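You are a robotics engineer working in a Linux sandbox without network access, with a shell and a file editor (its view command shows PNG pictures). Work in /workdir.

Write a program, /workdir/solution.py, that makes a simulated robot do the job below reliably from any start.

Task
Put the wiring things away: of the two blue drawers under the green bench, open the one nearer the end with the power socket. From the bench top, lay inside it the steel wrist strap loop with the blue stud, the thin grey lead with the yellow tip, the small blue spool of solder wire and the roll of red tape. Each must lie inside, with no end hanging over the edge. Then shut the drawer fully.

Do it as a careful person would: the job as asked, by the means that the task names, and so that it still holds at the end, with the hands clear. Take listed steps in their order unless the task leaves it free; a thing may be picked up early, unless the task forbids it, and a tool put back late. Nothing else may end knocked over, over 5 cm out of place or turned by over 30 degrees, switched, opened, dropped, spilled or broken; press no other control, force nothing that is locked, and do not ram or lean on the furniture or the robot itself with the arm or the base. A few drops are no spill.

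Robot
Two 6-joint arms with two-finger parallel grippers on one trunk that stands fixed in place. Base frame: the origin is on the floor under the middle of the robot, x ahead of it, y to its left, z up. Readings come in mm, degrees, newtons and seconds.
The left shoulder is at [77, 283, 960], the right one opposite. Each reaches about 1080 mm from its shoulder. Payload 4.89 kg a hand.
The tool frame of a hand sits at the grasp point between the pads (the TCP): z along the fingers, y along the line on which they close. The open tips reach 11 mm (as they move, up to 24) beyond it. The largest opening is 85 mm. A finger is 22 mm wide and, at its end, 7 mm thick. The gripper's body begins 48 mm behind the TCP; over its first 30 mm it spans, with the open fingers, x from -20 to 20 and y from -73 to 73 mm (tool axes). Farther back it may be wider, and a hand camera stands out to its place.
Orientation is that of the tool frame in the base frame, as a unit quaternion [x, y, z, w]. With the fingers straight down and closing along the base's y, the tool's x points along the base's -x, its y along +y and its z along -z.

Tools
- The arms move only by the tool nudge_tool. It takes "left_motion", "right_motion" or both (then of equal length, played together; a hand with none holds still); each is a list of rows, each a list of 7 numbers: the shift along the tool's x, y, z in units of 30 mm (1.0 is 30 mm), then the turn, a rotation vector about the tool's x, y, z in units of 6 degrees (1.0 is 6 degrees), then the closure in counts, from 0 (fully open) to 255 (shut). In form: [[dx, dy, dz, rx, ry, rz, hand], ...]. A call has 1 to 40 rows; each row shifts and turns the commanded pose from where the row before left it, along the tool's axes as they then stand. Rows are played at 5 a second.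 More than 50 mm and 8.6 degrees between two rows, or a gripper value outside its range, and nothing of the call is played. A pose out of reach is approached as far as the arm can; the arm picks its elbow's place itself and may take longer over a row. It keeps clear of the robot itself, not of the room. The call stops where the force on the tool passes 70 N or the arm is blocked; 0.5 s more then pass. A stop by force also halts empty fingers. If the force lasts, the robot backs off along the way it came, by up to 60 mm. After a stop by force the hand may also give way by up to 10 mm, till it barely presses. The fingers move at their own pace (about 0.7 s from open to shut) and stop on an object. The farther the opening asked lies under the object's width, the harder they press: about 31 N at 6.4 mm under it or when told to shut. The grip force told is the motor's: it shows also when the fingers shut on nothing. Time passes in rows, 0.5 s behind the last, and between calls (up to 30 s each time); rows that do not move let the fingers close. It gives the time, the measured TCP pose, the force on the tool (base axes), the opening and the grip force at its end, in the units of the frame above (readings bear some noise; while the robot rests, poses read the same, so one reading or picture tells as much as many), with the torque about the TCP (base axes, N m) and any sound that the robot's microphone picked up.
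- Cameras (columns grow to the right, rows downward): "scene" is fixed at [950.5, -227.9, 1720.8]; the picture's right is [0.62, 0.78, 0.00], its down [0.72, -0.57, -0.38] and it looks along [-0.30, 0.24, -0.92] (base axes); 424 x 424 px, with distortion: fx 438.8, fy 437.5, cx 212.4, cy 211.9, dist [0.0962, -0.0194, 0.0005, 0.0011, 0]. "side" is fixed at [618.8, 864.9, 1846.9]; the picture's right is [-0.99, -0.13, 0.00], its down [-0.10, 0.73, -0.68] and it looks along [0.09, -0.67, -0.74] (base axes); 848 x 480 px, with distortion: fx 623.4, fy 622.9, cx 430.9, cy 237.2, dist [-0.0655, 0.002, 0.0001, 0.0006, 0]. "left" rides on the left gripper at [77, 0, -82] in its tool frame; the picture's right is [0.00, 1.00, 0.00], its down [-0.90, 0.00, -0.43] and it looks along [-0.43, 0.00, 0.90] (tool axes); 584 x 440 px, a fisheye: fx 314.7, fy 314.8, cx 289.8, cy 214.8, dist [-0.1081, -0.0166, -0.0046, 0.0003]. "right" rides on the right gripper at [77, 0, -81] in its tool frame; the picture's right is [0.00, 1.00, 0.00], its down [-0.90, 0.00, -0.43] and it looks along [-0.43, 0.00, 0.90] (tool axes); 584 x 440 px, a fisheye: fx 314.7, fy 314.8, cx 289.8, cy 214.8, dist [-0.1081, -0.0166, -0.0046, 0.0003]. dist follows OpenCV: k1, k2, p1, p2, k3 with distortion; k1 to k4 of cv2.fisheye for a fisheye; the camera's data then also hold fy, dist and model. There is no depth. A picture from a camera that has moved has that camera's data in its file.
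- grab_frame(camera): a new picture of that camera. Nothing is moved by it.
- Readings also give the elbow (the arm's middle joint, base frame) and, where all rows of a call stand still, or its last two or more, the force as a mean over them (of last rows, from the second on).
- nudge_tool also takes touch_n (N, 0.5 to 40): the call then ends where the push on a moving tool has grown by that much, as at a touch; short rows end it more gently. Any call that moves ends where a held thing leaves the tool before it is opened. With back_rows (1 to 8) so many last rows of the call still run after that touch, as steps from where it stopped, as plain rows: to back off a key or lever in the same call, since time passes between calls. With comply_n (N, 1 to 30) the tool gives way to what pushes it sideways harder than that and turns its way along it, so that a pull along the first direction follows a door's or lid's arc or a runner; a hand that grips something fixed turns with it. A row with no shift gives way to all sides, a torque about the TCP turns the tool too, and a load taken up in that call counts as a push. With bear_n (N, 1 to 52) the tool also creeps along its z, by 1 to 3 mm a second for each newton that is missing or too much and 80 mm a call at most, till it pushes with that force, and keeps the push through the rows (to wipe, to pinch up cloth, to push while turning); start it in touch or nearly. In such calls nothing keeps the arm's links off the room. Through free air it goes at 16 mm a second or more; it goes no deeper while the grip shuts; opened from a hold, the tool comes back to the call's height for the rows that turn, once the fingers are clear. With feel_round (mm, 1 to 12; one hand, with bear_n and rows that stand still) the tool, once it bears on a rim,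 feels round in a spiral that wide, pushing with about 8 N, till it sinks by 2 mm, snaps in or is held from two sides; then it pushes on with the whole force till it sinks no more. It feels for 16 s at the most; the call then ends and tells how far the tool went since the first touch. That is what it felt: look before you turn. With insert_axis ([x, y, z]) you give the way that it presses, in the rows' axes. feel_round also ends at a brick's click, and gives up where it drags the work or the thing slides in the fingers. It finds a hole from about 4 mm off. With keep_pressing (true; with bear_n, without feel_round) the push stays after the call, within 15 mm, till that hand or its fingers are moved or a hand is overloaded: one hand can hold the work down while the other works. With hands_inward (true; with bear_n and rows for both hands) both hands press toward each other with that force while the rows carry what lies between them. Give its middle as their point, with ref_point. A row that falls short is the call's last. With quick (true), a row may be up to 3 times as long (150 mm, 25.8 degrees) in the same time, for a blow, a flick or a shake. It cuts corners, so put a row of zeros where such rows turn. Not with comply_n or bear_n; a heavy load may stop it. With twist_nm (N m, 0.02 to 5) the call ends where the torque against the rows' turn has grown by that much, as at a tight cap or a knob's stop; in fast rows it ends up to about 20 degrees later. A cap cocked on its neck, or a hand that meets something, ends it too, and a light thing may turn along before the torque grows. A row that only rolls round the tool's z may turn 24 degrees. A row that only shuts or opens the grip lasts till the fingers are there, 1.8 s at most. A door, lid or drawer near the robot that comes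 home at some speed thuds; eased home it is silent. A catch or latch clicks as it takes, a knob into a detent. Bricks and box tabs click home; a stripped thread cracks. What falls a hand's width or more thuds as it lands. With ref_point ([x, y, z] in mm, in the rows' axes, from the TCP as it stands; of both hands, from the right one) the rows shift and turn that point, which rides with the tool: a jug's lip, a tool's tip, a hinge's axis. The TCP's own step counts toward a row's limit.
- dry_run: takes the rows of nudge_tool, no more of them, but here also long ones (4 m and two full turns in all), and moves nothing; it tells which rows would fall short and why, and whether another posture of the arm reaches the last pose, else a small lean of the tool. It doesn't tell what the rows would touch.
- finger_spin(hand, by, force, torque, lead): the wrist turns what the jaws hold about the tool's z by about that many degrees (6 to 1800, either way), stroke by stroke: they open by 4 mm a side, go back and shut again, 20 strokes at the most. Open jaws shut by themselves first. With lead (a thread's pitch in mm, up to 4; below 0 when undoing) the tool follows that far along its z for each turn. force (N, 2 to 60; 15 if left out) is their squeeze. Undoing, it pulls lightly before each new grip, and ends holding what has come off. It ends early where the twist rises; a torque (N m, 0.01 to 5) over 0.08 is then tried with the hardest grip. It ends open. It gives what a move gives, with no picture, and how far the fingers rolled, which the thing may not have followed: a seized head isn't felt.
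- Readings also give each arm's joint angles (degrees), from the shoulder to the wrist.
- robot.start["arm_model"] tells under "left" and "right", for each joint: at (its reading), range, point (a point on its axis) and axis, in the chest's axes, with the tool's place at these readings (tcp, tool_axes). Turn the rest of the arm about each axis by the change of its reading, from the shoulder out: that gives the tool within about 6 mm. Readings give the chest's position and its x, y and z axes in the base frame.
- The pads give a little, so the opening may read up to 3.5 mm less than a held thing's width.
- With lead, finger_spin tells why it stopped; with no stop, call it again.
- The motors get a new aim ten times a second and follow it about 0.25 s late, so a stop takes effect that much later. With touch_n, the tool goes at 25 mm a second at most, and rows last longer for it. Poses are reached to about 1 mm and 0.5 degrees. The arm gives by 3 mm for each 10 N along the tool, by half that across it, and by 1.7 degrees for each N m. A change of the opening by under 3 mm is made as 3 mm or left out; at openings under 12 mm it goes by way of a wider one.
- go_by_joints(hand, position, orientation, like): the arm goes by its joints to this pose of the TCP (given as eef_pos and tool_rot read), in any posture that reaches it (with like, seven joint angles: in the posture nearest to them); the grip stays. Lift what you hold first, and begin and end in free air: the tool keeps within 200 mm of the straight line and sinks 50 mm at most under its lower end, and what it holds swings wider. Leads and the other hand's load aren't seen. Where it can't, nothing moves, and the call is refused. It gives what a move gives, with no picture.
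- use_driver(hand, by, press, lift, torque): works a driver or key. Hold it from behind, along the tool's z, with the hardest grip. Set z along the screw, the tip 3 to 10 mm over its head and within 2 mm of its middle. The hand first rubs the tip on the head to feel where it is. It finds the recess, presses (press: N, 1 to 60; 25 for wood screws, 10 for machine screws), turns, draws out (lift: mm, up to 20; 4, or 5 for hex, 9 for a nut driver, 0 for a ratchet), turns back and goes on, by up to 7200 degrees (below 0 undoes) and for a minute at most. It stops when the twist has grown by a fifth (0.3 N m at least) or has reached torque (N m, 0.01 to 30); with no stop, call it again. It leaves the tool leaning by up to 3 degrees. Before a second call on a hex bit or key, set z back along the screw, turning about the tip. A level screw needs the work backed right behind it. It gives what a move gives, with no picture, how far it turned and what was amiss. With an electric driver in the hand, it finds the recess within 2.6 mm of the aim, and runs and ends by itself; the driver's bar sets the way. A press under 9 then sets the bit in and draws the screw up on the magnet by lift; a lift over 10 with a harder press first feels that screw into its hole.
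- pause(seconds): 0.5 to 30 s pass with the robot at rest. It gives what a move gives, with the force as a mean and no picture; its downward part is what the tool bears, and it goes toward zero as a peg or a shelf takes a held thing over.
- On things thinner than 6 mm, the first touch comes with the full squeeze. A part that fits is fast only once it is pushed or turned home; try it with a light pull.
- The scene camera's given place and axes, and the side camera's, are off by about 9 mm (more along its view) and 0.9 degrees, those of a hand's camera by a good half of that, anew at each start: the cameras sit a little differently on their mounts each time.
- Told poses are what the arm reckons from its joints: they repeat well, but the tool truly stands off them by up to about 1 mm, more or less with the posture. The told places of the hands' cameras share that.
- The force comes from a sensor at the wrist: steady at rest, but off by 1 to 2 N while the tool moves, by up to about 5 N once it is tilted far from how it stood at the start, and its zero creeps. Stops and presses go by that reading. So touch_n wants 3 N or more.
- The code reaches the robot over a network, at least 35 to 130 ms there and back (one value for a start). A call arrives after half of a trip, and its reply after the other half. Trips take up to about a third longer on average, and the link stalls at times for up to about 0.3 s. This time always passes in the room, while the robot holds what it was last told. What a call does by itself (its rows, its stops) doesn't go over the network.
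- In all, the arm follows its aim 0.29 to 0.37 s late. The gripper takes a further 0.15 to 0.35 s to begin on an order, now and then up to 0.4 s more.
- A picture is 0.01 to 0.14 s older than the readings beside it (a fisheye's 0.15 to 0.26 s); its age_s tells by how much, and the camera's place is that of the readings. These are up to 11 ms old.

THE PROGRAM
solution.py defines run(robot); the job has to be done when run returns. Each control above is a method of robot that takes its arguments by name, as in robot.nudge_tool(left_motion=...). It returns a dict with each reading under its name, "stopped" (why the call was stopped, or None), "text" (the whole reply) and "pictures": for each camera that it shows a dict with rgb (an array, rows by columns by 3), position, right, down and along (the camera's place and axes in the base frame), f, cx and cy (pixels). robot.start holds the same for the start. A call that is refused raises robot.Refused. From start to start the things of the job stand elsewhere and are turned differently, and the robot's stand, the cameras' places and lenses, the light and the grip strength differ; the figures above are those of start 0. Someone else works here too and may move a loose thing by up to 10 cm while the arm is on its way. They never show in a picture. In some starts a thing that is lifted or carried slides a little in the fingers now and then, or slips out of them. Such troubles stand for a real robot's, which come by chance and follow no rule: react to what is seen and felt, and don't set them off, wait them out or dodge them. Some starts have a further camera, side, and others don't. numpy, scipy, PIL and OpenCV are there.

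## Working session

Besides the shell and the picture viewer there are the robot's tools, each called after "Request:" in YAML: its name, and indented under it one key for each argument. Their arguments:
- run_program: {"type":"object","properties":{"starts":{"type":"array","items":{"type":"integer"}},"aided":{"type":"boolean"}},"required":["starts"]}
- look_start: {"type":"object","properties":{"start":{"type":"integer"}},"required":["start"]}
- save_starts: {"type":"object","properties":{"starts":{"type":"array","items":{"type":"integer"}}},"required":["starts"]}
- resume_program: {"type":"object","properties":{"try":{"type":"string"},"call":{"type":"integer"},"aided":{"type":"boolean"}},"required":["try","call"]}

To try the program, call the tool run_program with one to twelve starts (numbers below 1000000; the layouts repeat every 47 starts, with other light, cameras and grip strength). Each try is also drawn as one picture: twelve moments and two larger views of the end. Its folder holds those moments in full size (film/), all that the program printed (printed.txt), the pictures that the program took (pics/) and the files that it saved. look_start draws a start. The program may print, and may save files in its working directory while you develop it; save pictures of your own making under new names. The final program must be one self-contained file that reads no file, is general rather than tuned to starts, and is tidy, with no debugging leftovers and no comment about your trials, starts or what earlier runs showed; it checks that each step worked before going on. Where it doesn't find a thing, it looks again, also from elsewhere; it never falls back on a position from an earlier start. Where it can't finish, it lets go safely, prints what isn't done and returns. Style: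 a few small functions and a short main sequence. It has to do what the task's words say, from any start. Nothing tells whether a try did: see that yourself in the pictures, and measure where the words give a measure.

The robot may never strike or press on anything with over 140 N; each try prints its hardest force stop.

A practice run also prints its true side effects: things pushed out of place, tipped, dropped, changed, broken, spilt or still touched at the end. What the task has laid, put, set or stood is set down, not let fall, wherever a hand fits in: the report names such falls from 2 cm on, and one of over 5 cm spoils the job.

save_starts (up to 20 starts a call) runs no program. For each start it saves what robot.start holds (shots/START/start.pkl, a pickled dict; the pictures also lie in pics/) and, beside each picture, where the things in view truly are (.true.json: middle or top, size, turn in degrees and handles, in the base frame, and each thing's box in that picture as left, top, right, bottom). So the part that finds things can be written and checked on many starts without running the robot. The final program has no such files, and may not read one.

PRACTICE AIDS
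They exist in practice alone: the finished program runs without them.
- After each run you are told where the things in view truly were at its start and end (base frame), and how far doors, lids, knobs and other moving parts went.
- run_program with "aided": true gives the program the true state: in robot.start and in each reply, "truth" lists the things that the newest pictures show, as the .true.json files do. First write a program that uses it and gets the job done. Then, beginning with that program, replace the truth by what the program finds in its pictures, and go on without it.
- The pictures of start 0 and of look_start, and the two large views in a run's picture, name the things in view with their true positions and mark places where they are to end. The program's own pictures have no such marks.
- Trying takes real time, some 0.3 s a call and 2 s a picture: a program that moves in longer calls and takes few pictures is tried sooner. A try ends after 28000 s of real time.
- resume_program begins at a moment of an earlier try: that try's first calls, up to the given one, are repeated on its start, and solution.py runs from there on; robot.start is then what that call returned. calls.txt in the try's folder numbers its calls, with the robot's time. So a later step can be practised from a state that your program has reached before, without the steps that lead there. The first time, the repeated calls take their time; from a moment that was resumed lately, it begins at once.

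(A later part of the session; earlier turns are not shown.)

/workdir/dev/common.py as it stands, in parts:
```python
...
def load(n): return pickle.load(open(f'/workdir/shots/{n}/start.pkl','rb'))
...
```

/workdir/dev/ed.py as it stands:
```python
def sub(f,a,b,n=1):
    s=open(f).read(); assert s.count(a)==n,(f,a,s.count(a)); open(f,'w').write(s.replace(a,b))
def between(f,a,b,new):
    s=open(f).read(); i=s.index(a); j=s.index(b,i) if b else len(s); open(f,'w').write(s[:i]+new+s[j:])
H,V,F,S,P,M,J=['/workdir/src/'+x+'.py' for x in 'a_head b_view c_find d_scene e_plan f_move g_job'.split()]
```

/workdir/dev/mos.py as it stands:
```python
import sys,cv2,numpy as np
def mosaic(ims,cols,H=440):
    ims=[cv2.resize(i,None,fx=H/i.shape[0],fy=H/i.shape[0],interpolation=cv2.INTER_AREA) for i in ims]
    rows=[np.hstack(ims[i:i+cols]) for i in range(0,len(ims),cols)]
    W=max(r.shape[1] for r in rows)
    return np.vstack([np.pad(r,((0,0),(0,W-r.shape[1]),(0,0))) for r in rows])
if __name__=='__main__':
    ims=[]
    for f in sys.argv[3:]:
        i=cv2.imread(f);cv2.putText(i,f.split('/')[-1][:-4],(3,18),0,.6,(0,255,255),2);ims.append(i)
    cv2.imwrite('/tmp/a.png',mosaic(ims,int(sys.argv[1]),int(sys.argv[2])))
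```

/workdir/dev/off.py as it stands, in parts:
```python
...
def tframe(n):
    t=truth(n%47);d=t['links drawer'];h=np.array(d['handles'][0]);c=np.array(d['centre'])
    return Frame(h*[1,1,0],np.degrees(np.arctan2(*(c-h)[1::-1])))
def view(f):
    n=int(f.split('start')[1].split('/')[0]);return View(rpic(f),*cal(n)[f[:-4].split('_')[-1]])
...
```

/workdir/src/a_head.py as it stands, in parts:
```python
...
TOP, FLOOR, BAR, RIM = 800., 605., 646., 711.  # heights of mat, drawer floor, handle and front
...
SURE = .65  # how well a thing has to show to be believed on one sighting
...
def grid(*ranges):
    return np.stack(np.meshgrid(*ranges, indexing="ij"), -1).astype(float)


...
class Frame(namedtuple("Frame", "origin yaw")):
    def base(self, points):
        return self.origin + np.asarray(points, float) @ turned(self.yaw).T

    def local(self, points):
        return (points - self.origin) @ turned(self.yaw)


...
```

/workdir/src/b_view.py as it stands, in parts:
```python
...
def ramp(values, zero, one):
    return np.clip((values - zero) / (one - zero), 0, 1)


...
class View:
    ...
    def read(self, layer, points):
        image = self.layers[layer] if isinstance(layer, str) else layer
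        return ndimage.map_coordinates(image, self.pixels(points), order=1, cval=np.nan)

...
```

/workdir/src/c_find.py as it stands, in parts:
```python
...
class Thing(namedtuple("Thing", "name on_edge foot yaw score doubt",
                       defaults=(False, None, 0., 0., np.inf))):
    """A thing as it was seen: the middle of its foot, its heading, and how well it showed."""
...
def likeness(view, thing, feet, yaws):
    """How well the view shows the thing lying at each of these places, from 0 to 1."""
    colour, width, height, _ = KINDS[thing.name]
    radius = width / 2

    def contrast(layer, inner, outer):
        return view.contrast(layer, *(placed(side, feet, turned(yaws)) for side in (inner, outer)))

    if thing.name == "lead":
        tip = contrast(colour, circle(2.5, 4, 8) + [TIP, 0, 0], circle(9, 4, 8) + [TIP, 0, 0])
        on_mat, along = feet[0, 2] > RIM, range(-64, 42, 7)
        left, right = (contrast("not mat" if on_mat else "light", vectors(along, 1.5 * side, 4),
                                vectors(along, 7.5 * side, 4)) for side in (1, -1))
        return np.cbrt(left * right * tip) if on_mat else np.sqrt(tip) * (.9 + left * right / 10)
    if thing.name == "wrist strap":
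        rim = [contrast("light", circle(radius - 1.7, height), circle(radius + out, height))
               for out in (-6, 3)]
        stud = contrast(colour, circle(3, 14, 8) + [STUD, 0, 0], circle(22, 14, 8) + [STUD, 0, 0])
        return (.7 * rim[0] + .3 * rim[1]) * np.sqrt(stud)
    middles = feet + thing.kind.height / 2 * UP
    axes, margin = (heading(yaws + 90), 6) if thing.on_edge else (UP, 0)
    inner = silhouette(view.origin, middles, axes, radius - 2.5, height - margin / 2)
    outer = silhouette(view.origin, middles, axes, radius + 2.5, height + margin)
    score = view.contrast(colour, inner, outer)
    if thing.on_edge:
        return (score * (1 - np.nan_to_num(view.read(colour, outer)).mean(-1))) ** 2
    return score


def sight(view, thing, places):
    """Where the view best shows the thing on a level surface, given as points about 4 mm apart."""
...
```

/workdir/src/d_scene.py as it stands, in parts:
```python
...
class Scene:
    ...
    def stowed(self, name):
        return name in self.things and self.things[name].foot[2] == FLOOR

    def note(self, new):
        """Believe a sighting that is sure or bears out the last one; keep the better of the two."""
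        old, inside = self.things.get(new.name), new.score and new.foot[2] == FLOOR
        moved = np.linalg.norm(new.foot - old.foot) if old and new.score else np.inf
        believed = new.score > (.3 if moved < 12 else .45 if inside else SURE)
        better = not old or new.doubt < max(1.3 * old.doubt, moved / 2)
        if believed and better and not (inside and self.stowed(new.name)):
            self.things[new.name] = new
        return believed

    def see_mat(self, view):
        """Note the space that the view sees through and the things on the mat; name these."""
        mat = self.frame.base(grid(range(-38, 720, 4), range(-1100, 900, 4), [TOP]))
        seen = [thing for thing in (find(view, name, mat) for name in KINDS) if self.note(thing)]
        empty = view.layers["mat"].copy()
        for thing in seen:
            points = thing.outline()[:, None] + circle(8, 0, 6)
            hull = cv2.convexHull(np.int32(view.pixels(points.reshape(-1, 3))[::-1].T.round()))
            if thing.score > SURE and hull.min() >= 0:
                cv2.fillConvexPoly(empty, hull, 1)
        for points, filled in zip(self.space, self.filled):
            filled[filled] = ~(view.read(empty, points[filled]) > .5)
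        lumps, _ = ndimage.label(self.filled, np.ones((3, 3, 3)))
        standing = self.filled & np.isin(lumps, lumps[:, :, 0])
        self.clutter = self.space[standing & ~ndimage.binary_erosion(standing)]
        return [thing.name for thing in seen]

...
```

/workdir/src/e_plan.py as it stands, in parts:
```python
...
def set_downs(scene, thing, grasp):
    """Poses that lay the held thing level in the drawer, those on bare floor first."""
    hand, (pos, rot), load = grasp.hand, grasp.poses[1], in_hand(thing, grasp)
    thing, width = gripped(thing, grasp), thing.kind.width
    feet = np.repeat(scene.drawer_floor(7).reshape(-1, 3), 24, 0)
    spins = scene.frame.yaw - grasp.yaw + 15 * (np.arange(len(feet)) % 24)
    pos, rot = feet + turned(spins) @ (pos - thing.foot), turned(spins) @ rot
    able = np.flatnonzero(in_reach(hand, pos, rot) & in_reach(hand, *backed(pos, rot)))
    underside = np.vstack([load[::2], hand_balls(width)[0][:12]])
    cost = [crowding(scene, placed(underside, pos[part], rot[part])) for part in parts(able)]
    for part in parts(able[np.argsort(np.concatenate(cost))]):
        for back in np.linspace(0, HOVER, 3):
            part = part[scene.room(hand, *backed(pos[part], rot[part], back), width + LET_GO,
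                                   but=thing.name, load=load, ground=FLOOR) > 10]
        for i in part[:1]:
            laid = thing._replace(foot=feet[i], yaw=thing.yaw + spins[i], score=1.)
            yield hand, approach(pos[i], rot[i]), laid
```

View /tmp/a.png

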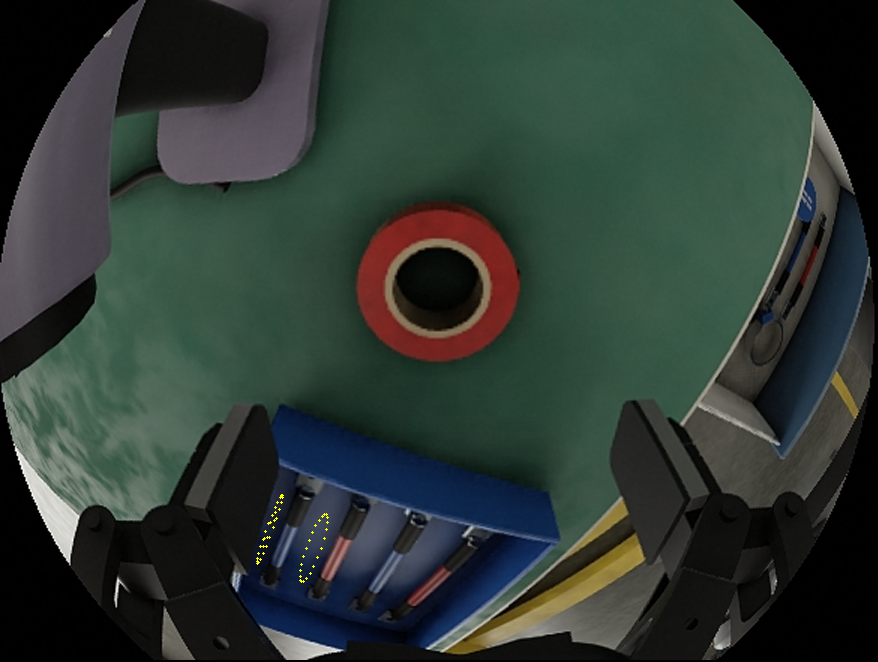

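```bash
cd /workdir/dev && cat > edge.py <<'E'
from off import *
out=[]
for d in sys.argv[2:]:
    n=int(d.split('start')[1]);F=tframe(n);mat=F.base(grid(range(-38, 720, 4), range(-1100, 900, 4), [TOP]))
    for f in sorted(glob.glob(d+'/pics/*t.png'),key=lambda f:int(os.path.basename(f).split('_')[0]))[2:45]:
        v=view(f)
        for name in ('solder spool','tape'):
            t=sight(v,Thing(name,True),mat)
            if t.score>.42: out.append((f,name,F.local(t.foot)[:2].round(),float(t.score)))
pickle.dump(out,open(sys.argv[1],'wb'))
E
(timeout 550 python edge.py /tmp/e1.pkl ../runs/{023_start683554,010_start41,011_start41,018_start542,011_start7,011_start8,012_start13} & timeout 550 python edge.py /tmp/e2.pkl ../runs/{021_start541,010_start25,011_start1,011_start42,011_start10,010_start4,018_start512}; wait)
python - <<'E'
from ed import *
sub(F, '''    radius = width / 2

    def contrast''', '''    radius, on_mat = width / 2, feet[0, 2] > RIM

    def contrast''')
sub(F, "        on_mat, along = feet[0, 2] > RIM, range(-64, 42, 7)\n", "        along = range(-64, 42, 7)\n")
sub(F, '''        return (score * (1 - np.nan_to_num(view.read(colour, outer)).mean(-1))) ** 2
''', '''        same, mat = (np.nan_to_num(view.read(layer, outer)).mean(-1) for layer in (colour, "mat"))
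        return (score * (1 - same)) ** 2 * (ramp(mat, .2, .6) if on_mat else 1)
''')
between(S, "    def note(", "    def see_mat(", '''    def note(self, new):
        """Believe a sighting that is sure or bears out the last one; keep the better of the two."""
        old, inside = self.things.get(new.name), new.score and new.foot[2] == FLOOR
        moved = np.linalg.norm(new.foot - old.foot) if old and new.score else np.inf
        believed = new.score > (.3 if moved < 12 else .45 if inside else SURE)
        if self.stowed(new.name):
            better = not inside and new.score > old.score
        else:
            better = not old or new.doubt < max(1.3 * old.doubt, moved / 2)
        if believed and better:
            self.things[new.name] = new
        return believed

''')
sub(P, "yaw=thing.yaw + spins[i], score=1.)", "yaw=thing.yaw + spins[i], score=.9)")
E
python - <<'E'
from off import *
for f,name,p,s in pickle.load(open('/tmp/e1.pkl','rb'))+pickle.load(open('/tmp/e2.pkl','rb')):
    n=int(f.split('start')[1].split('/')[0]);F=tframe(n);mat=F.base(grid(range(-38, 720, 4), range(-1100, 900, 4), [TOP]));v=view(f);t=sight(v,Thing(name,True),mat)
    print(f[8:].replace('/pics/',' ')[:-4],name[0],p,'%.2f -> %.2f'%(s,t.score),'flat %.2f'%sight(v,Thing(name),mat).score)
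E
```

```text
023_start683554 002_left s [  55. -174.] 0.73 -> 0.73 flat 0.73
023_start683554 002_left t [181. 152.] 0.57 -> 0.57 flat 0.99
023_start683554 004_right s [  50. -179.] 0.92 -> 0.92 flat 0.99
023_start683554 011_left s [  56. -156.] 0.62 -> 0.62 flat 0.81
023_start683554 011_left t [184. 160.] 0.71 -> 0.71 flat 0.99
023_start683554 022_left s [227. 272.] 0.42 -> 0.27 flat 0.57
023_start683554 027_left s [  53. -167.] 0.76 -> 0.76 flat 1.00
023_start683554 027_left t [183. 141.] 0.70 -> 0.70 flat 0.98
023_start683554 039_right s [  61. -178.] 0.92 -> 0.80 flat 0.98
023_start683554 050_right s [  53. -186.] 0.76 -> 0.76 flat 0.93
023_start683554 146_left s [  55. -183.] 0.46 -> 0.46 flat 1.00
023_start683554 168_left s [218. 318.] 0.66 -> 0.14 flat 0.32
023_start683554 257_left s [ 495. -278.] 0.44 -> 0.13 flat 0.36
010_start41 011_left t [153.   7.] 0.63 -> 0.63 flat 0.97
010_start41 023_right s [ 403. -247.] 0.86 -> 0.86 flat 0.98
010_start41 038_right s [ 493. -250.] 0.55 -> 0.25 flat 1.00
010_start41 044_right s [ 400. -264.] 0.80 -> 0.80 flat 0.94
010_start41 109_right s [ 400. -250.] 0.53 -> 0.53 flat 1.00
010_start41 114_right s [ 398. -238.] 0.48 -> 0.48 flat 1.00
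010_start41 174_right s [  91. -155.] 1.00 -> 1.00 flat 0.38
010_start41 183_right s [  91. -157.] 0.97 -> 0.97 flat 0.44
010_start41 183_right t [156.   5.] 0.67 -> 0.67 flat 0.97
010_start41 192_right s [  90. -155.] 1.00 -> 1.00 flat 0.56
010_start41 196_right s [  91. -155.] 1.00 -> 1.00 flat 0.41
010_start41 200_right s [  90. -152.] 0.90 -> 0.90 flat 0.56
010_start41 205_right s [ 493. -252.] 0.43 -> 0.45 flat 0.29
010_start41 215_right s [  90. -159.] 0.73 -> 0.73 flat 0.58
010_start41 221_left s [  85. -145.] 0.83 -> 0.83 flat 0.40
010_start41 228_right s [  91. -158.] 0.85 -> 0.85 flat 0.51
010_start41 228_right t [176.   6.] 0.75 -> 0.75 flat 0.97
010_start41 237_right s [  91. -156.] 1.00 -> 1.00 flat 0.41
010_start41 237_right t [155.  -3.] 0.55 -> 0.55 flat 0.99
010_start41 241_right s [  90. -154.] 0.86 -> 0.86 flat 0.35
010_start41 241_right t [155. -23.] 0.60 -> 0.60 flat 0.93
010_start41 245_right s [  90. -155.] 1.00 -> 1.00 flat 0.41
010_start41 255_right s [  90. -151.] 0.74 -> 0.74 flat 0.75
010_start41 259_right s [  91. -152.] 1.00 -> 1.00 flat 0.32
010_start41 264_right s [  90. -155.] 0.99 -> 0.99 flat 0.27
010_start41 268_right s [  91. -157.] 0.99 -> 0.99 flat 0.46
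010_start41 268_right t [156.   5.] 0.72 -> 0.72 flat 0.98
010_start41 276_right s [  90. -155.] 1.00 -> 1.00 flat 0.56
010_start41 280_right s [  91. -155.] 1.00 -> 1.00 flat 0.41
011_start41 011_left t [153.   8.] 0.66 -> 0.66 flat 0.96
011_start41 023_right s [ 403. -247.] 0.87 -> 0.87 flat 0.98
011_start41 038_right s [ 493. -248.] 0.49 -> 0.25 flat 1.00
011_start41 044_right s [ 400. -264.] 0.79 -> 0.79 flat 0.95
011_start41 093_right s [ 398. -248.] 0.47 -> 0.47 flat 1.00
011_start41 097_right s [ 398. -249.] 0.48 -> 0.48 flat 1.00
011_start41 109_right t [185. -20.] 0.61 -> 0.55 flat 0.84
011_start41 114_right s [ 399. -246.] 0.65 -> 0.65 flat 1.00
011_start41 174_right s [ 260. -197.] 1.00 -> 1.00 flat 0.32
011_start41 179_right s [ 260. -195.] 0.89 -> 0.89 flat 0.27
011_start41 208_right t [156.   5.] 0.72 -> 0.72 flat 0.97
011_start41 253_right t [175.   6.] 0.79 -> 0.79 flat 0.97
011_start41 257_right s [115. 261.] 0.42 -> 0.18 flat 0.53
011_start41 261_right t [155.  -4.] 0.51 -> 0.51 flat 0.99
011_start41 266_right t [155. -22.] 0.57 -> 0.57 flat 0.94
018_start542 002_left s [ 89. 429.] 0.59 -> 0.50 flat 0.40
018_start542 018_right s [ 460. -107.] 0.94 -> 0.94 flat 0.79
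018_start542 023_right s [ 459. -113.] 0.66 -> 0.66 flat 1.00
018_start542 027_right s [ 452. -115.] 0.64 -> 0.64 flat 0.82
018_start542 038_right s [ 460. -120.] 0.47 -> 0.47 flat 1.00
018_start542 088_left s [157. 218.] 0.45 -> 0.01 flat 0.21
018_start542 144_right s [ 453. -117.] 0.64 -> 0.64 flat 1.00
018_start542 163_right s [ 92. -93.] 0.43 -> 0.43 flat 1.00
011_start7 004_right s [ 215. -358.] 0.50 -> 0.50 flat 0.87
011_start7 016_left t [ 261. -104.] 0.52 -> 0.52 flat 0.68
011_start7 022_left s [ 243. -354.] 0.94 -> 0.94 flat 0.88
011_start7 027_left s [ 234. -353.] 0.91 -> 0.91 flat 0.79
011_start7 027_left t [ 236. -112.] 0.82 -> 0.82 flat 0.99
011_start7 032_left s [ 230. -357.] 0.95 -> 0.95 flat 0.97
011_start7 032_left t [ 231. -129.] 0.71 -> 0.71 flat 0.98
011_start7 043_right s [ 233. -358.] 0.45 -> 0.45 flat 0.74
011_start7 048_right s [ 228. -373.] 0.93 -> 0.93 flat 0.99
011_start7 131_left s [ 234. -352.] 0.96 -> 0.96 flat 0.94
011_start7 201_left t [ 232. -114.] 0.44 -> 0.44 flat 1.00
011_start8 002_left s [  91. -184.] 0.66 -> 0.66 flat 0.84
011_start8 011_left s [ 103. -183.] 0.85 -> 0.85 flat 0.85
011_start8 011_left t [ 86. -42.] 0.81 -> 0.81 flat 0.98
011_start8 016_left s [ 115. -182.] 0.60 -> 0.60 flat 0.75
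011_start8 022_left s [ 115. -190.] 0.51 -> 0.51 flat 0.73
011_start8 027_left s [ 103. -190.] 0.73 -> 0.73 flat 1.00
011_start8 032_left s [ 103. -200.] 0.62 -> 0.62 flat 1.00
011_start8 032_left t [ 86. -76.] 0.44 -> 0.44 flat 0.77
011_start8 039_right s [ 112. -201.] 0.79 -> 0.79 flat 0.88
011_start8 050_right s [  98. -205.] 0.44 -> 0.44 flat 0.70
011_start8 088_left s [153. 215.] 0.46 -> 0.07 flat 0.23
011_start8 142_right s [  97. -197.] 0.46 -> 0.46 flat 1.00
011_start8 161_left s [  79. -150.] 0.48 -> 0.48 flat 1.00
011_start8 179_left s [153. 218.] 0.45 -> 0.04 flat 0.26
011_start8 200_left s [153. 218.] 0.49 -> 0.03 flat 0.24
012_start13 002_left s [105. 452.] 0.55 -> 0.39 flat 0.74
012_start13 004_right s [  66. -280.] 0.94 -> 0.94 flat 0.99
012_start13 011_left s [  77. -262.] 0.70 -> 0.70 flat 0.74
012_start13 016_left s [  86. -264.] 0.52 -> 0.52 flat 0.58
012_start13 027_left s [  78. -268.] 0.88 -> 0.88 flat 0.98
012_start13 039_right s [  93. -274.] 0.44 -> 0.41 flat 0.70
012_start13 050_right s [  82. -280.] 0.92 -> 0.92 flat 0.97
012_start13 057_left s [  65. -264.] 0.49 -> 0.49 flat 0.83
012_start13 117_right s [  90. -271.] 0.69 -> 0.68 flat 1.00
012_start13 141_right s [  72. -275.] 0.48 -> 0.48 flat 1.00
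021_start541 002_left s [  58. -261.] 0.86 -> 0.86 flat 0.90
021_start541 002_left t [119.  37.] 0.80 -> 0.80 flat 0.96
021_start541 004_right s [  64. -275.] 0.93 -> 0.93 flat 0.99
021_start541 008_right s [  63. -274.] 0.91 -> 0.91 flat 0.98
021_start541 011_right s [  66. -274.] 0.92 -> 0.92 flat 0.98
021_start541 015_right s [  65. -275.] 0.88 -> 0.88 flat 0.97
021_start541 018_left s [  58. -265.] 0.86 -> 0.86 flat 0.88
021_start541 018_left t [119.  32.] 0.69 -> 0.68 flat 0.94
021_start541 022_left s [  58. -261.] 0.86 -> 0.86 flat 0.90
021_start541 022_left t [119.  37.] 0.78 -> 0.78 flat 0.94
021_start541 029_left t [129.  45.] 0.80 -> 0.80 flat 0.98
021_start541 045_left s [  66. -268.] 0.94 -> 0.94 flat 0.98
021_start541 058_right s [  70. -275.] 0.75 -> 0.75 flat 0.96
021_start541 069_right s [  64. -284.] 0.70 -> 0.70 flat 0.93
021_start541 106_left s [176. 225.] 0.57 -> 0.34 flat 0.32
021_start541 130_right s [  78. -273.] 0.66 -> 0.50 flat 1.00
021_start541 212_left s [  63. -269.] 0.48 -> 0.48 flat 1.00
021_start541 231_right s [ 70. -87.] 0.45 -> 0.45 flat 1.00
021_start541 283_left s [172. 224.] 0.61 -> 0.34 flat 0.32
010_start25 002_left s [180. 250.] 0.64 -> 0.41 flat 0.37
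010_start25 018_right s [ 457. -102.] 0.86 -> 0.86 flat 0.80
010_start25 018_right t [ 70. 152.] 0.48 -> 0.34 flat 0.68
010_start25 023_right s [ 456. -111.] 0.61 -> 0.61 flat 1.00
010_start25 023_right t [ 70. 133.] 0.42 -> 0.29 flat 0.65
010_start25 027_right s [ 447. -112.] 0.51 -> 0.51 flat 0.84
010_start25 033_right s [ 448. -121.] 0.51 -> 0.51 flat 0.83
010_start25 038_right s [ 459. -120.] 0.44 -> 0.44 flat 1.00
010_start25 158_right s [ 452. -118.] 0.57 -> 0.57 flat 1.00
011_start1 002_left s [223. 256.] 0.61 -> 0.46 flat 0.46
011_start1 011_left s [ 281. -263.] 0.52 -> 0.52 flat 0.74
011_start1 011_left t [172.  -6.] 0.83 -> 0.83 flat 0.99
011_start1 016_left s [ 294. -265.] 0.70 -> 0.70 flat 0.79
011_start1 022_left s [ 292. -273.] 0.76 -> 0.76 flat 1.00
011_start1 027_left s [ 279. -271.] 0.93 -> 0.93 flat 0.95
011_start1 032_left s [ 278. -280.] 0.91 -> 0.91 flat 0.99
011_start1 050_right s [ 282. -290.] 0.87 -> 0.87 flat 0.80
011_start1 089_right s [176. 225.] 0.58 -> 0.44 flat 0.34
011_start1 095_left s [ 282. -280.] 0.43 -> 0.43 flat 1.00
011_start1 100_left s [ 286. -273.] 0.42 -> 0.42 flat 1.00
011_start1 116_left s [ 290. -273.] 0.71 -> 0.71 flat 1.00
011_start1 141_right s [ 282. -272.] 0.63 -> 0.63 flat 1.00
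011_start1 159_right s [171. 223.] 0.58 -> 0.46 flat 0.38
011_start1 163_right s [ 279. -282.] 0.58 -> 0.58 flat 1.00
011_start1 180_right s [178. 226.] 0.62 -> 0.49 flat 0.31
011_start42 016_left s [ 432. -221.] 0.49 -> 0.49 flat 0.57
011_start42 022_left s [ 428. -225.] 0.61 -> 0.61 flat 0.69
011_start42 045_right s [ 436. -237.] 0.89 -> 0.89 flat 0.95
011_start10 016_left s [ 427. -174.] 0.84 -> 0.84 flat 0.68
011_start10 022_left s [ 425. -179.] 0.84 -> 0.84 flat 0.98
011_start10 027_left s [ 414. -179.] 0.48 -> 0.48 flat 0.73
011_start10 032_left s [ 412. -187.] 0.66 -> 0.66 flat 0.90
011_start10 039_right t [ 137. -146.] 0.68 -> 0.68 flat 0.94
011_start10 045_right s [ 428. -189.] 0.93 -> 0.93 flat 0.93
011_start10 088_left s [182. 229.] 0.55 -> 0.35 flat 0.30
011_start10 113_left s [178. 227.] 0.62 -> 0.31 flat 0.31
011_start10 138_right s [ 424. -184.] 0.67 -> 0.67 flat 0.89
011_start10 143_right s [ 413. -183.] 0.43 -> 0.43 flat 0.98
011_start10 143_right t [ 134. -146.] 0.46 -> 0.46 flat 1.00
010_start4 002_left t [188. 161.] 0.42 -> 0.42 flat 0.95
010_start4 011_left s [ 409. -128.] 0.68 -> 0.68 flat 0.67
010_start4 011_left t [199. 165.] 0.78 -> 0.78 flat 1.00
010_start4 016_left s [ 415. -126.] 0.48 -> 0.48 flat 0.63
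010_start4 022_left s [ 479. -256.] 0.44 -> 0.28 flat 1.00
010_start4 027_left s [ 405. -133.] 0.82 -> 0.82 flat 0.82
010_start4 027_left t [197. 148.] 0.67 -> 0.67 flat 0.95
010_start4 032_left s [ 403. -138.] 0.75 -> 0.75 flat 0.82
010_start4 039_right s [ 412. -142.] 0.56 -> 0.56 flat 1.00
010_start4 045_right s [ 411. -144.] 0.65 -> 0.65 flat 0.75
010_start4 153_left s [ 407. -136.] 0.63 -> 0.63 flat 1.00
010_start4 175_left t [220. 180.] 0.44 -> 0.44 flat 1.00
018_start512 002_left s [100. 425.] 0.46 -> 0.22 flat 0.46
018_start512 002_left t [110. 137.] 0.53 -> 0.53 flat 0.99
018_start512 016_left s [ 432. -208.] 0.45 -> 0.45 flat 0.55
018_start512 022_left s [ 429. -218.] 0.63 -> 0.63 flat 0.70
018_start512 045_right s [ 430. -239.] 0.84 -> 0.84 flat 0.98
```

```bash
cd /workdir && cat dev/build.sh && dev/build.sh final && awk 'length>100' src/*.py; wc -l solution.py; diff solution.py dev/solution_v11.py
```

```text
#!/bin/bash
cd /workdir; cat src/*.py > solution.py; [ "$1" = final ] || cat dev/dbg.py >> solution.py
python -c "import solution" && wc -l solution.py
969 solution.py
969 solution.py
329c329
<     radius, on_mat = width / 2, feet[0, 2] > RIM
---
>     radius = width / 2
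336c336
<         along = range(-64, 42, 7)
---
>         on_mat, along = feet[0, 2] > RIM, range(-64, 42, 7)
351,352c351
<         same, mat = (np.nan_to_num(view.read(layer, outer)).mean(-1) for layer in (colour, "mat"))
<         return (score * (1 - same)) ** 2 * (ramp(mat, .2, .6) if on_mat else 1)
---
>         return (score * (1 - np.nan_to_num(view.read(colour, outer)).mean(-1))) ** 2
410,414c409,410
<         if self.stowed(new.name):
<             better = not inside and new.score > old.score
<         else:
<             better = not old or new.doubt < max(1.3 * old.doubt, moved / 2)
<         if believed and better:
---
>         better = not old or new.doubt < max(1.3 * old.doubt, moved / 2)
>         if believed and better and not (inside and self.stowed(new.name)):
612c608
<             laid = thing._replace(foot=feet[i], yaw=thing.yaw + spins[i], score=.9)
---
>             laid = thing._replace(foot=feet[i], yaw=thing.yaw + spins[i], score=1.)
```

```bash
cd /workdir && cp solution.py dev/solution_v12.py && cat solution.py | sed -n 1,500p
```

```text
"""Put the wrist strap, the lead, the solder spool and the tape away in the bench's drawer.

Lengths are in mm, angles in degrees. A pose is a pair (position, rotation matrix). The bench
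frame lies on the floor under the shut drawer's handle: u into the bench, v to the left, z up.
"""
from collections import namedtuple
from contextlib import suppress
from itertools import islice, product

import cv2
import numpy as np
from scipy import ndimage
from scipy.spatial import cKDTree
from scipy.spatial.transform import Rotation

UP = np.array([0., 0., 1.])
SIDE = {"left": 1, "right": -1}
OPEN = 85.
MIN_SPAN, MAX_SPAN = 220., 815.  # from shoulder to wrist
MAX_ROLL = 172.
CAMERA = np.array([77., 0., -82.])  # in the tool frame
TRUNK = (-300, -570, 700), (210, 570, 815)  # corners of a box round the robot's table
LET_GO = 12.  # how much wider than a thing the fingers open to leave it
HOVER = 90.  # how far back along the fingers a hand waits before it goes in
PULL = 60.  # how far a thing at the end of the reach is drawn nearer

# The make of the bench and its drawer, in the bench frame.
TOP, FLOOR, BAR, RIM = 800., 605., 646., 711.  # heights of mat, drawer floor, handle and front
EDGE, MAT_EDGE, FACE, INSIDE = 25., 33.5, 35., 52.  # depths of edges and of the front's two faces
HALF_FRONT, HALF_INSIDE = 198., 184.
EYE = 1160.  # the height from which the mat is looked over
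TALLEST = 200.  # what stands on the bench is looked for up to this height

Hold = namedtuple("Hold", "depth height tilt width opening")
BY_HANDLE, BY_FRONT = Hold(0., BAR, 25., 12., 30.), Hold((FACE + INSIDE) / 2, RIM - 6, 0., 17., 50.)

Kind = namedtuple("Kind", "colour width height gap")  # gap: from the mat up to the gripping pads
KINDS = {"wrist strap": Kind("blue", 64., 16., 2.5), "lead": Kind("yellow", 7., 7., 1.),
         "solder spool": Kind("blue", 56., 36., 3.), "tape": Kind("red", 62., 19., 2.5)}
STUD, TIP = 37., 53.  # from the middle of the strap to its stud, and of the lead to its yellow tip
SURE = .65  # how well a thing has to show to be believed on one sighting
GRAIN = 4.  # radius of the balls that stand for things
Grasp = namedtuple("Grasp", "hand poses yaw opening use")  # use: "lift", "drag" or "rake"


class Trouble(Exception):
    """A step did not work."""


# ---------------------------------------------------------------- geometry

def unit(v):
    return v / np.linalg.norm(v, axis=-1, keepdims=True)


def vectors(x, y, z):
    return np.stack(np.broadcast_arrays(x, y, z), -1).astype(float)


def grid(*ranges):
    return np.stack(np.meshgrid(*ranges, indexing="ij"), -1).astype(float)


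def parts(rows):
    """The rows in batches that take little memory to work on."""
    return np.array_split(rows, len(rows) // 2000 + 1)


def heading(yaw):
    return vectors(np.cos(np.radians(yaw)), np.sin(np.radians(yaw)), 0)


def circle(radius, z, count=24):
    return radius * heading(np.arange(count) * 360 / count) + z * UP


def turned(yaw):
    return np.stack([heading(yaw), heading(yaw + 90), UP + 0 * heading(yaw)], -1)


def placed(points, pos, rot):
    """Points given in the frame of a pose, or of many poses, in the base frame."""
    return pos[..., None, :] + points @ np.swapaxes(rot, -1, -2)


def pointing(yaw, tilt=0., roll=0.):
    """Fingers down, their tips swung toward yaw by tilt; with no roll the camera trails."""
    angles = vectors(yaw, 180 - tilt, roll)
    return Rotation.from_euler("ZYZ", angles, degrees=True).as_matrix()


class Frame(namedtuple("Frame", "origin yaw")):
    def base(self, points):
        return self.origin + np.asarray(points, float) @ turned(self.yaw).T

    def local(self, points):
        return (points - self.origin) @ turned(self.yaw)


# ---------------------------------------------------------------- the robot's build

def shoulder(hand):
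    return np.array([60., 420. * SIDE[hand], 960.])


def wrist(hand, pos, axis):
    """The centres of the three wrist joints for a tool at pos that points along axis."""
    third = pos - 242 * axis
    x, y, _ = np.moveaxis(third - shoulder(hand), -1, 0)
    swing = np.arctan2(y, x) + SIDE[hand] * np.arcsin(134 / np.maximum(np.hypot(x, y), 134))
    across = heading(np.degrees(swing) + 90)
    second = third - 100 * unit(np.cross(axis, across))
    return second + 134 * SIDE[hand] * across, second, third


def span(hand, pos, rot):
    return np.linalg.norm(wrist(hand, pos, rot[..., 2])[0] - shoulder(hand), axis=-1)


def roll_of(hand, pos, rot):
    _, second, third = wrist(hand, pos, rot[..., 2])
    x, y, _ = np.moveaxis(np.einsum("...i,...ij->...j", second - third, rot), -1, 0)
    return np.degrees(np.arctan2(-y, x))


def rolled(hand, pos, axis, roll):
    """The tool's rotation when it points along axis with its last joint at roll."""
    _, second, third = wrist(hand, pos, axis)
    zero, roll = unit(second - third), np.radians(roll)[..., None]
    x = np.cos(roll) * zero + np.sin(roll) * np.cross(axis, zero)
    return np.stack([x, np.cross(axis, x), axis], -1)


def in_reach(hand, pos, rot):
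    length = span(hand, pos, rot)
    return (length > MIN_SPAN) & (length < MAX_SPAN) & (abs(roll_of(hand, pos, rot)) < MAX_ROLL)


def tip_reach(opening):
    return np.interp(opening, [0, 30, 45, 60, 72, OPEN], [24, 23.3, 21.8, 19.2, 16, 11])


def hand_balls(opening):
    """Centres (tool frame) and radii of balls that fill the hand; the first 12 are the pads."""
    gap, tip = np.asarray(opening) / 2, tip_reach(opening)
    finger = [(x, gap + out, tip - back, r) for x in (-6, 6)
              for out, back, r in ((4, 5, 5.5), (5, 16, 6.5), (6, 28, 8))]
    finger += [(0, gap + 16, tip - 50, 18), (0, gap / 2 + 34, tip - 73, 19), (0, 48, tip - 95, 19)]
    balls = [(x, side * y, z, r) for x, y, z, r in finger for side in (-1, 1)]
    balls += [(0, -18, -72, 23), (0, 18, -72, 23), (-42, -8, -101, 21), (-42, 8, -101, 21)]
    balls += [(0, 0, z, 42) for z in (-125, -160, -195, -230, -262)] + [(83, 0, -97, 24)]
    return (np.stack([vectors(x, y, z + 0 * gap) for x, y, z, _ in balls], -2),
            np.array([ball[3] for ball in balls]))


def arm_balls(hand, pos, rot):
    """Centres (base frame) and radii of balls that fill the wrist and the forearm."""
    first, second, third = wrist(hand, pos, rot[..., 2])
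    out, line = unit(first - second), first - shoulder(hand)
    length = np.linalg.norm(line, axis=-1, keepdims=True)
    bend = np.arccos(np.clip((392 ** 2 + length ** 2 - 425 ** 2) / (2 * 392 * length), -1, 1))
    fore = (np.sin(bend) * SIDE[hand] * np.cross(line, out) - np.cos(bend) * line) / length
    centres = [second + k * (third - second) for k in (-.2, .15, .5)]
    centres += [first + d * out for d in (-90, -55, -20, 12)]
    centres += [first - 7 * out + d * fore for d in range(40, 300, 40)]
    return np.stack(centres, -2), np.full(len(centres), 45.)


# ---------------------------------------------------------------- pictures

def ramp(values, zero, one):
    return np.clip((values - zero) / (one - zero), 0, 1)


def best_fit(score, guesses, steps):
    """The best of the guesses (rows of numbers), bettered on ever finer grids, and its score."""
    guesses = guesses.reshape(-1, len(steps))
    best = guesses[np.concatenate([score(part) for part in parts(guesses)]).argmax()]
    around = grid(*[np.arange(-3, 4) * step for step in steps]).reshape(-1, len(steps))
    for scale in (1, .5, .25):
        scores = score(best + scale * around)
        weights = np.exp(100 * (scores / max(scores.max(), 1e-9) - 1))
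        best = best + scale * np.average(around, 0, weights)
    return best, scores.max()


def smoothed(picture, gain=1.):
    return cv2.GaussianBlur(np.float32(picture["rgb"]), (0, 0), .8) * np.float32(gain) + 4


class View:
    """A hand camera's picture, split into layers of colour that can be read at points in space."""

    def __init__(self, picture, mount_error=(0, 0, 0), gain=1.):
        self.picture = picture
        self.axes = np.array([picture["right"], picture["down"], picture["along"]], float)
        self.origin = picture["position"] + mount_error @ self.axes
        r, g, b = np.moveaxis(np.log(smoothed(picture, gain)), -1, 0)
        mat = ramp(np.hypot(r - g + .44, b - g + .17), .32, .16)
        self.layers = {"mat": mat, "not mat": 1 - mat, "light": 2 * r,
                       "blue": ramp(np.minimum(b - g, b - r - .25), .03, .25),
                       "red": ramp(np.minimum(r - g, r - b), .25, .75),
                       "yellow": ramp(np.minimum(r - b, g - b), .3, .6)}

    def pixels(self, points):
        lens = self.picture
        x, y, z = np.moveaxis(np.float32((points - self.origin) @ self.axes.T), -1, 0)
        radius = np.hypot(x, y) + 1e-6
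        angle = np.arctan2(radius, z)
        scale = angle / radius * np.polyval([*lens["dist"][::-1], 1], angle ** 2)
        pixels = [lens["cy"] + lens["fy"] * scale * y, lens["cx"] + lens["f"] * scale * x]
        return np.where(angle < 1.1, pixels, -1)

    def read(self, layer, points):
        image = self.layers[layer] if isinstance(layer, str) else layer
        return ndimage.map_coordinates(image, self.pixels(points), order=1, cval=np.nan)

    def contrast(self, layer, inner, outer):
        """The share of the pairs of points where the layer shows at the inner one alone."""
        step = np.nan_to_num(self.read(layer, inner) - self.read(layer, outer))
        return np.maximum(np.clip(step, -1, 1).mean(-1), 0)


def calibrate(picture, pos, rot):
    """How a hand camera sits off its told place, by the open pads, and its tint, by the mat."""
    view, rgb = View(picture), smoothed(picture)
    edges = [((11, 44.4, -26.3), (11, 44.4, 8.4), (0, .6, 0)),
             ((11, 49.6, -26.3), (11, 49.6, -3.6), (0, -.6, 0)),
             ((11, 44.4, -26.3), (11, 49.6, -26.3), (0, 0, .8)),
             ((11, 44.4, 8.4), (11, 49.6, 8.4), (0, 0, 1)),
             ((11, 42.6, 10.8), (-10.2, 42.6, 10.8), (0, 0, 1.5)),
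             ((-10.2, 42.6, -26.3), (-10.2, 42.6, 10.8), (0, .7, 0))]
    sides = [np.vstack([(np.linspace(a, b, 8)[1:-1] + np.multiply(sign, across)) * [1, finger, 1]
                        for a, b, across in edges for finger in (1, -1)]) for sign in (1, -1)]
    red = np.sqrt(rgb[..., 0])

    def sharpness(errors):
        inner, outer = (view.read(red, placed(side, pos - errors @ view.axes, rot))
                        for side in sides)
        on_finger, on_background = np.split(np.nan_to_num(inner - outer), 2, -1)
        return np.mean(np.sqrt(np.maximum(on_finger, 0)) + np.sqrt(abs(on_background)), -1)

    error, _ = best_fit(sharpness, grid(range(-18, 19), range(-18, 19), range(-24, 25, 2)),
                        (.4, .4, .8))
    mat = rgb[view.layers["mat"] > .5]
    return error, [64, 100, 84] / np.median(mat, 0) if len(mat) > 1000 else 1.


# ---------------------------------------------------------------- finding

class Thing(namedtuple("Thing", "name on_edge foot yaw score doubt",
                       defaults=(False, None, 0., 0., np.inf))):
    """A thing as it was seen: the middle of its foot, its heading, and how well it showed."""

    @property
    def kind(self):
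        kind = KINDS[self.name]
        return Kind(kind.colour, kind.height, kind.width, 15.) if self.on_edge else kind

    def lies_like(self, other):
        return (self.on_edge == other.on_edge and np.linalg.norm(self.foot - other.foot) < 5
                and abs(heading(self.yaw) @ heading(other.yaw)) > .99)

    def outline(self):
        """Centres of balls of radius GRAIN that cover it."""
        _, width, height, _ = KINDS[self.name]
        balls = np.vstack([circle(12, height - GRAIN, 6),
                           *[circle(width / 2 - GRAIN, z) for z in (GRAIN, height - GRAIN)]])
        if self.name == "lead":
            balls = vectors(range(-66, 67, 6), 0, GRAIN)
        if self.name == "wrist strap":
            balls = np.vstack([balls, vectors(STUD, (-8, 0, 8), height - GRAIN)])
        if self.on_edge:
            balls = balls[:, [0, 2, 1]] + [0, -height / 2, width / 2]
        return placed(balls, self.foot, turned(self.yaw))


def find_edge(views):
    """A frame like the bench's, set by the mat's front edge but level with the robot."""
    line = vectors(MAT_EDGE, np.arange(-700, 701, 20), TOP)

    def step(guesses, depths):
        yaw, distance = guesses.T
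        sides = [placed(np.vstack([line + [sign * depth, 0, 0] for depth in depths]),
                        distance[:, None] * heading(yaw), turned(yaw)) for sign in (1, -1)]
        return sum(view.contrast("mat", *sides) for view in views)

    rough, _ = best_fit(lambda guesses: step(guesses, (25, 100)),
                        grid(range(-80, 81, 4), range(250, 1200, 25)), (1.5, 10))
    (yaw, distance), score = best_fit(lambda guesses: step(guesses, (2, 5, 10)), rough, (.7, 3))
    return Frame(distance * heading(yaw), yaw) if score > .1 else None


def find_drawer(view, edge):
    """The bench frame, set by the blue, labelled front nearest the socket's (left) end."""
    ends = grid([FACE], [-1, 1], range(610, 700, 8)).reshape(-1, 3)
    label = grid([FACE], [-1, 1], (689, 693, 697)).reshape(-1, 3)

    def fit(guesses):
        def at(points, half):
            return edge.base(points * [1, half, 1] + guesses[:, None] * [0, 1, 0])
        return np.mean([view.contrast("blue", at(ends, HALF_FRONT - d), at(ends, HALF_FRONT + d))
                        * view.contrast("blue", at(label, 56 + d), at(label, 56 - d))
                        for d in (2, 5, 10)], 0)

    along = grid(range(900, -600, -3))
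    fronts = along[fit(along) > .2]
    if not len(fronts):
        return None
    return Frame(edge.base([0, *best_fit(fit, fronts[:6], (1,))[0], 0]), edge.yaw)


def silhouette(eye, middles, axes, radius, length):
    """Points on the two arcs that bound each cylinder as the eye sees it."""
    across = unit(np.cross(axes, eye - middles))
    cos, sin, _ = heading(np.linspace(-85, 85, 18)).T[:, :, None, None]
    arcs = []
    for end in (axes, -axes):
        near = np.sign(length / 2 - np.sum((eye - middles) * end, -1, keepdims=True))
        rim = cos * near * np.cross(across, axes) + sin * across
        hidden = (near > 0) & (np.sum((eye - middles) * rim, -1, keepdims=True) < radius)
        arcs.append(middles + length / 2 * np.where(hidden, -end, end) + radius * rim)
    return np.swapaxes(np.concatenate(arcs), 0, 1)


def likeness(view, thing, feet, yaws):
    """How well the view shows the thing lying at each of these places, from 0 to 1."""
    colour, width, height, _ = KINDS[thing.name]
    radius, on_mat = width / 2, feet[0, 2] > RIM

    def contrast(layer, inner, outer):
        return view.contrast(layer, *(placed(side, feet, turned(yaws)) for side in (inner, outer)))

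    if thing.name == "lead":
        tip = contrast(colour, circle(2.5, 4, 8) + [TIP, 0, 0], circle(9, 4, 8) + [TIP, 0, 0])
        along = range(-64, 42, 7)
        left, right = (contrast("not mat" if on_mat else "light", vectors(along, 1.5 * side, 4),
                                vectors(along, 7.5 * side, 4)) for side in (1, -1))
        return np.cbrt(left * right * tip) if on_mat else np.sqrt(tip) * (.9 + left * right / 10)
    if thing.name == "wrist strap":
        rim = [contrast("light", circle(radius - 1.7, height), circle(radius + out, height))
               for out in (-6, 3)]
        stud = contrast(colour, circle(3, 14, 8) + [STUD, 0, 0], circle(22, 14, 8) + [STUD, 0, 0])
        return (.7 * rim[0] + .3 * rim[1]) * np.sqrt(stud)
    middles = feet + thing.kind.height / 2 * UP
    axes, margin = (heading(yaws + 90), 6) if thing.on_edge else (UP, 0)
    inner = silhouette(view.origin, middles, axes, radius - 2.5, height - margin / 2)
    outer = silhouette(view.origin, middles, axes, radius + 2.5, height + margin)
    score = view.contrast(colour, inner, outer)
    if thing.on_edge:
        same, mat = (np.nan_to_num(view.read(layer, outer)).mean(-1) for layer in (colour, "mat"))
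        return (score * (1 - same)) ** 2 * (ramp(mat, .2, .6) if on_mat else 1)
    return score


def sight(view, thing, places):
    """Where the view best shows the thing on a level surface, given as points about 4 mm apart."""
    colour, width, height, _ = thing.kind
    marks = {"lead": ([TIP, 0, 0], 16, 3), "wrist strap": ([STUD, 0, 0], 24, 6)}
    face = ([0, width / 2, 0], 70, 10) if thing.on_edge else ([width / 2 - 7, 0, 0], 70, 60)
    mark, clear, turn = marks.get(thing.name, face)  # a coloured spot, its bound, the yaw's step
    places = places[view.read(colour, places + (height - 2) * UP) > .4]
    around = view.read(colour, places[:, None] + circle(clear, height, 12))
    places = places[np.nansum(around, -1) < 4]
    if not len(places):
        return thing
    yaws, level = np.arange(0, 360, turn), places[0, 2]
    feet = places[:, None] - turned(yaws) @ mark
    (x, y, yaw), score = best_fit(
        lambda guess: likeness(view, thing, vectors(*guess.T[:2], level), guess[:, 2]),
        vectors(feet[..., 0], feet[..., 1], yaws), (1.5, 1.5, 1.5))
    foot = np.array([x, y, level])
    ray = view.origin - foot
    doubt = ray @ ray / ray[2] / 60 + 20 * (1 - score)
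    return thing._replace(foot=foot, yaw=yaw if turn < 60 else 0., score=score, doubt=doubt)


def find(view, name, places):
    """The best sighting of a thing; the spool and the tape may stand on edge after a slip."""
    thing = sight(view, Thing(name), places)
    if name in ("solder spool", "tape") and thing.score < .8:
        return max(thing, sight(view, Thing(name, on_edge=True), places), key=lambda one: one.score)
    return thing


# ---------------------------------------------------------------- what is known of the bench

def box_distance(points, low, high):
    return np.linalg.norm(points - np.clip(points, low, high), axis=-1)


class Scene:
    """The bench frame, the drawer's travel, the things seen, and the space not seen to be empty."""

    def __init__(self, frame):
        self.frame, self.pulled, self.things, self.bare = frame, 0., {}, None
        self.space = frame.base(grid(range(55, 700, 6), range(-900, 900, 6),
                                     np.arange(TOP + 5, TOP + TALLEST, 6)))
        self.filled = np.ones(self.space.shape[:3], bool)
        self.clutter = np.empty((0, 3))

    def stowed(self, name):
        return name in self.things and self.things[name].foot[2] == FLOOR

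    def note(self, new):
        """Believe a sighting that is sure or bears out the last one; keep the better of the two."""
        old, inside = self.things.get(new.name), new.score and new.foot[2] == FLOOR
        moved = np.linalg.norm(new.foot - old.foot) if old and new.score else np.inf
        believed = new.score > (.3 if moved < 12 else .45 if inside else SURE)
        if self.stowed(new.name):
            better = not inside and new.score > old.score
        else:
            better = not old or new.doubt < max(1.3 * old.doubt, moved / 2)
        if believed and better:
            self.things[new.name] = new
        return believed

    def see_mat(self, view):
        """Note the space that the view sees through and the things on the mat; name these."""
        mat = self.frame.base(grid(range(-38, 720, 4), range(-1100, 900, 4), [TOP]))
        seen = [thing for thing in (find(view, name, mat) for name in KINDS) if self.note(thing)]
        empty = view.layers["mat"].copy()
        for thing in seen:
            points = thing.outline()[:, None] + circle(8, 0, 6)
            hull = cv2.convexHull(np.int32(view.pixels(points.reshape(-1, 3))[::-1].T.round()))
            if thing.score > SURE and hull.min() >= 0:
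                cv2.fillConvexPoly(empty, hull, 1)
        for points, filled in zip(self.space, self.filled):
            filled[filled] = ~(view.read(empty, points[filled]) > .5)
        lumps, _ = ndimage.label(self.filled, np.ones((3, 3, 3)))
        standing = self.filled & np.isin(lumps, lumps[:, :, 0])
        self.clutter = self.space[standing & ~ndimage.binary_erosion(standing)]
        return [thing.name for thing in seen]

    def see_drawer(self, view, name):
        """Note where the drawer's floor is bare; tell whether the named thing lies on it."""
        floor = self.drawer_floor(3)
        light, red, blue = (np.nan_to_num(view.read(layer, floor + 5 * UP), nan=1)
                            for layer in ("light", "red", "blue"))
        plain = (ndimage.morphological_gradient(light, 3) < .45) & (red + blue < .5)
        self.bare = 3 * ndimage.distance_transform_edt(plain)
        return name and self.note(find(view, name, floor))

    def drawer_floor(self, step):
        return self.frame.base(grid(np.arange(INSIDE - self.pulled, EDGE + 40, step),
                                    np.arange(-HALF_INSIDE, HALF_INSIDE, step), [FLOOR])[:, :, 0])

    def bare_floor(self, points):
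        """How far the drawer's floor is bare all round under each point."""
        cells = (self.frame.local(points)[..., :2] - [INSIDE - self.pulled, -HALF_INSIDE]) / 3
        return ndimage.map_coordinates(self.bare, np.moveaxis(cells, -1, 0), order=1)

    def boxes(self):
        """The bench top, and the drawer's floor, front and walls, in the bench frame."""
        front, half = FACE - self.pulled, HALF_INSIDE
        return [((EDGE, -2000, RIM + 10), (900, 2000, TOP)),
                ((front, -half, FLOOR - 10), (500, half, FLOOR)),
                ((front, -HALF_FRONT, FLOOR), (INSIDE - self.pulled, HALF_FRONT, RIM)),
                ((front, half, FLOOR), (500, half + 3, RIM - 5)),
                ((front, -half - 3, FLOOR), (500, -half, RIM - 5))]

    def room(self, hand, pos, rot, opening, but=None, load=(), ground=None):
        """The free room round arm, hand and load at each pose; pads and load may meet ground."""
        centres, radii = hand_balls(opening)
        arm, arm_radii = arm_balls(hand, pos, rot)
        balls = np.concatenate([placed(np.reshape(load, (-1, 3)), pos, rot),
                                placed(centres, pos, rot), arm], -2)
        radii = np.concatenate([np.full(len(load), GRAIN), radii, arm_radii])
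        others = [thing.outline() for name, thing in self.things.items() if name != but]
        tree = cKDTree(np.vstack([self.clutter, *others]), balanced_tree=False)
        free = np.minimum(tree.query(balls, distance_upper_bound=80)[0] - GRAIN,
                          box_distance(balls, *TRUNK))
        local = self.frame.local(balls)
        for low, high in self.boxes():
            part = np.s_[:, len(load) + 12 if high[2] == ground else 0:]
            free[part] = np.minimum(free[part], box_distance(local[part], low, high))
        return np.minimum((free - radii).min(-1), 30)


# ---------------------------------------------------------------- planning

def backed(pos, rot, distance=HOVER):
    return pos - distance * rot[..., 2], rot


def above(pos, rot):
    return pos + 25 * UP, rot


def approach(pos, rot):
    return [backed(pos, rot), (pos, rot)]


def within_reach(hand, pos, rot):
    """The pose, drawn toward the shoulder and rolled back as far as the arm needs."""
    while span(hand, pos, rot) > MAX_SPAN - 10:
        pos = pos + 2 * unit((shoulder(hand) - pos) * [1, 1, 0])
    roll = np.clip(roll_of(hand, pos, rot), 2 - MAX_ROLL, MAX_ROLL - 2)
    return pos, rolled(hand, pos, rot[:, 2], roll)
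```

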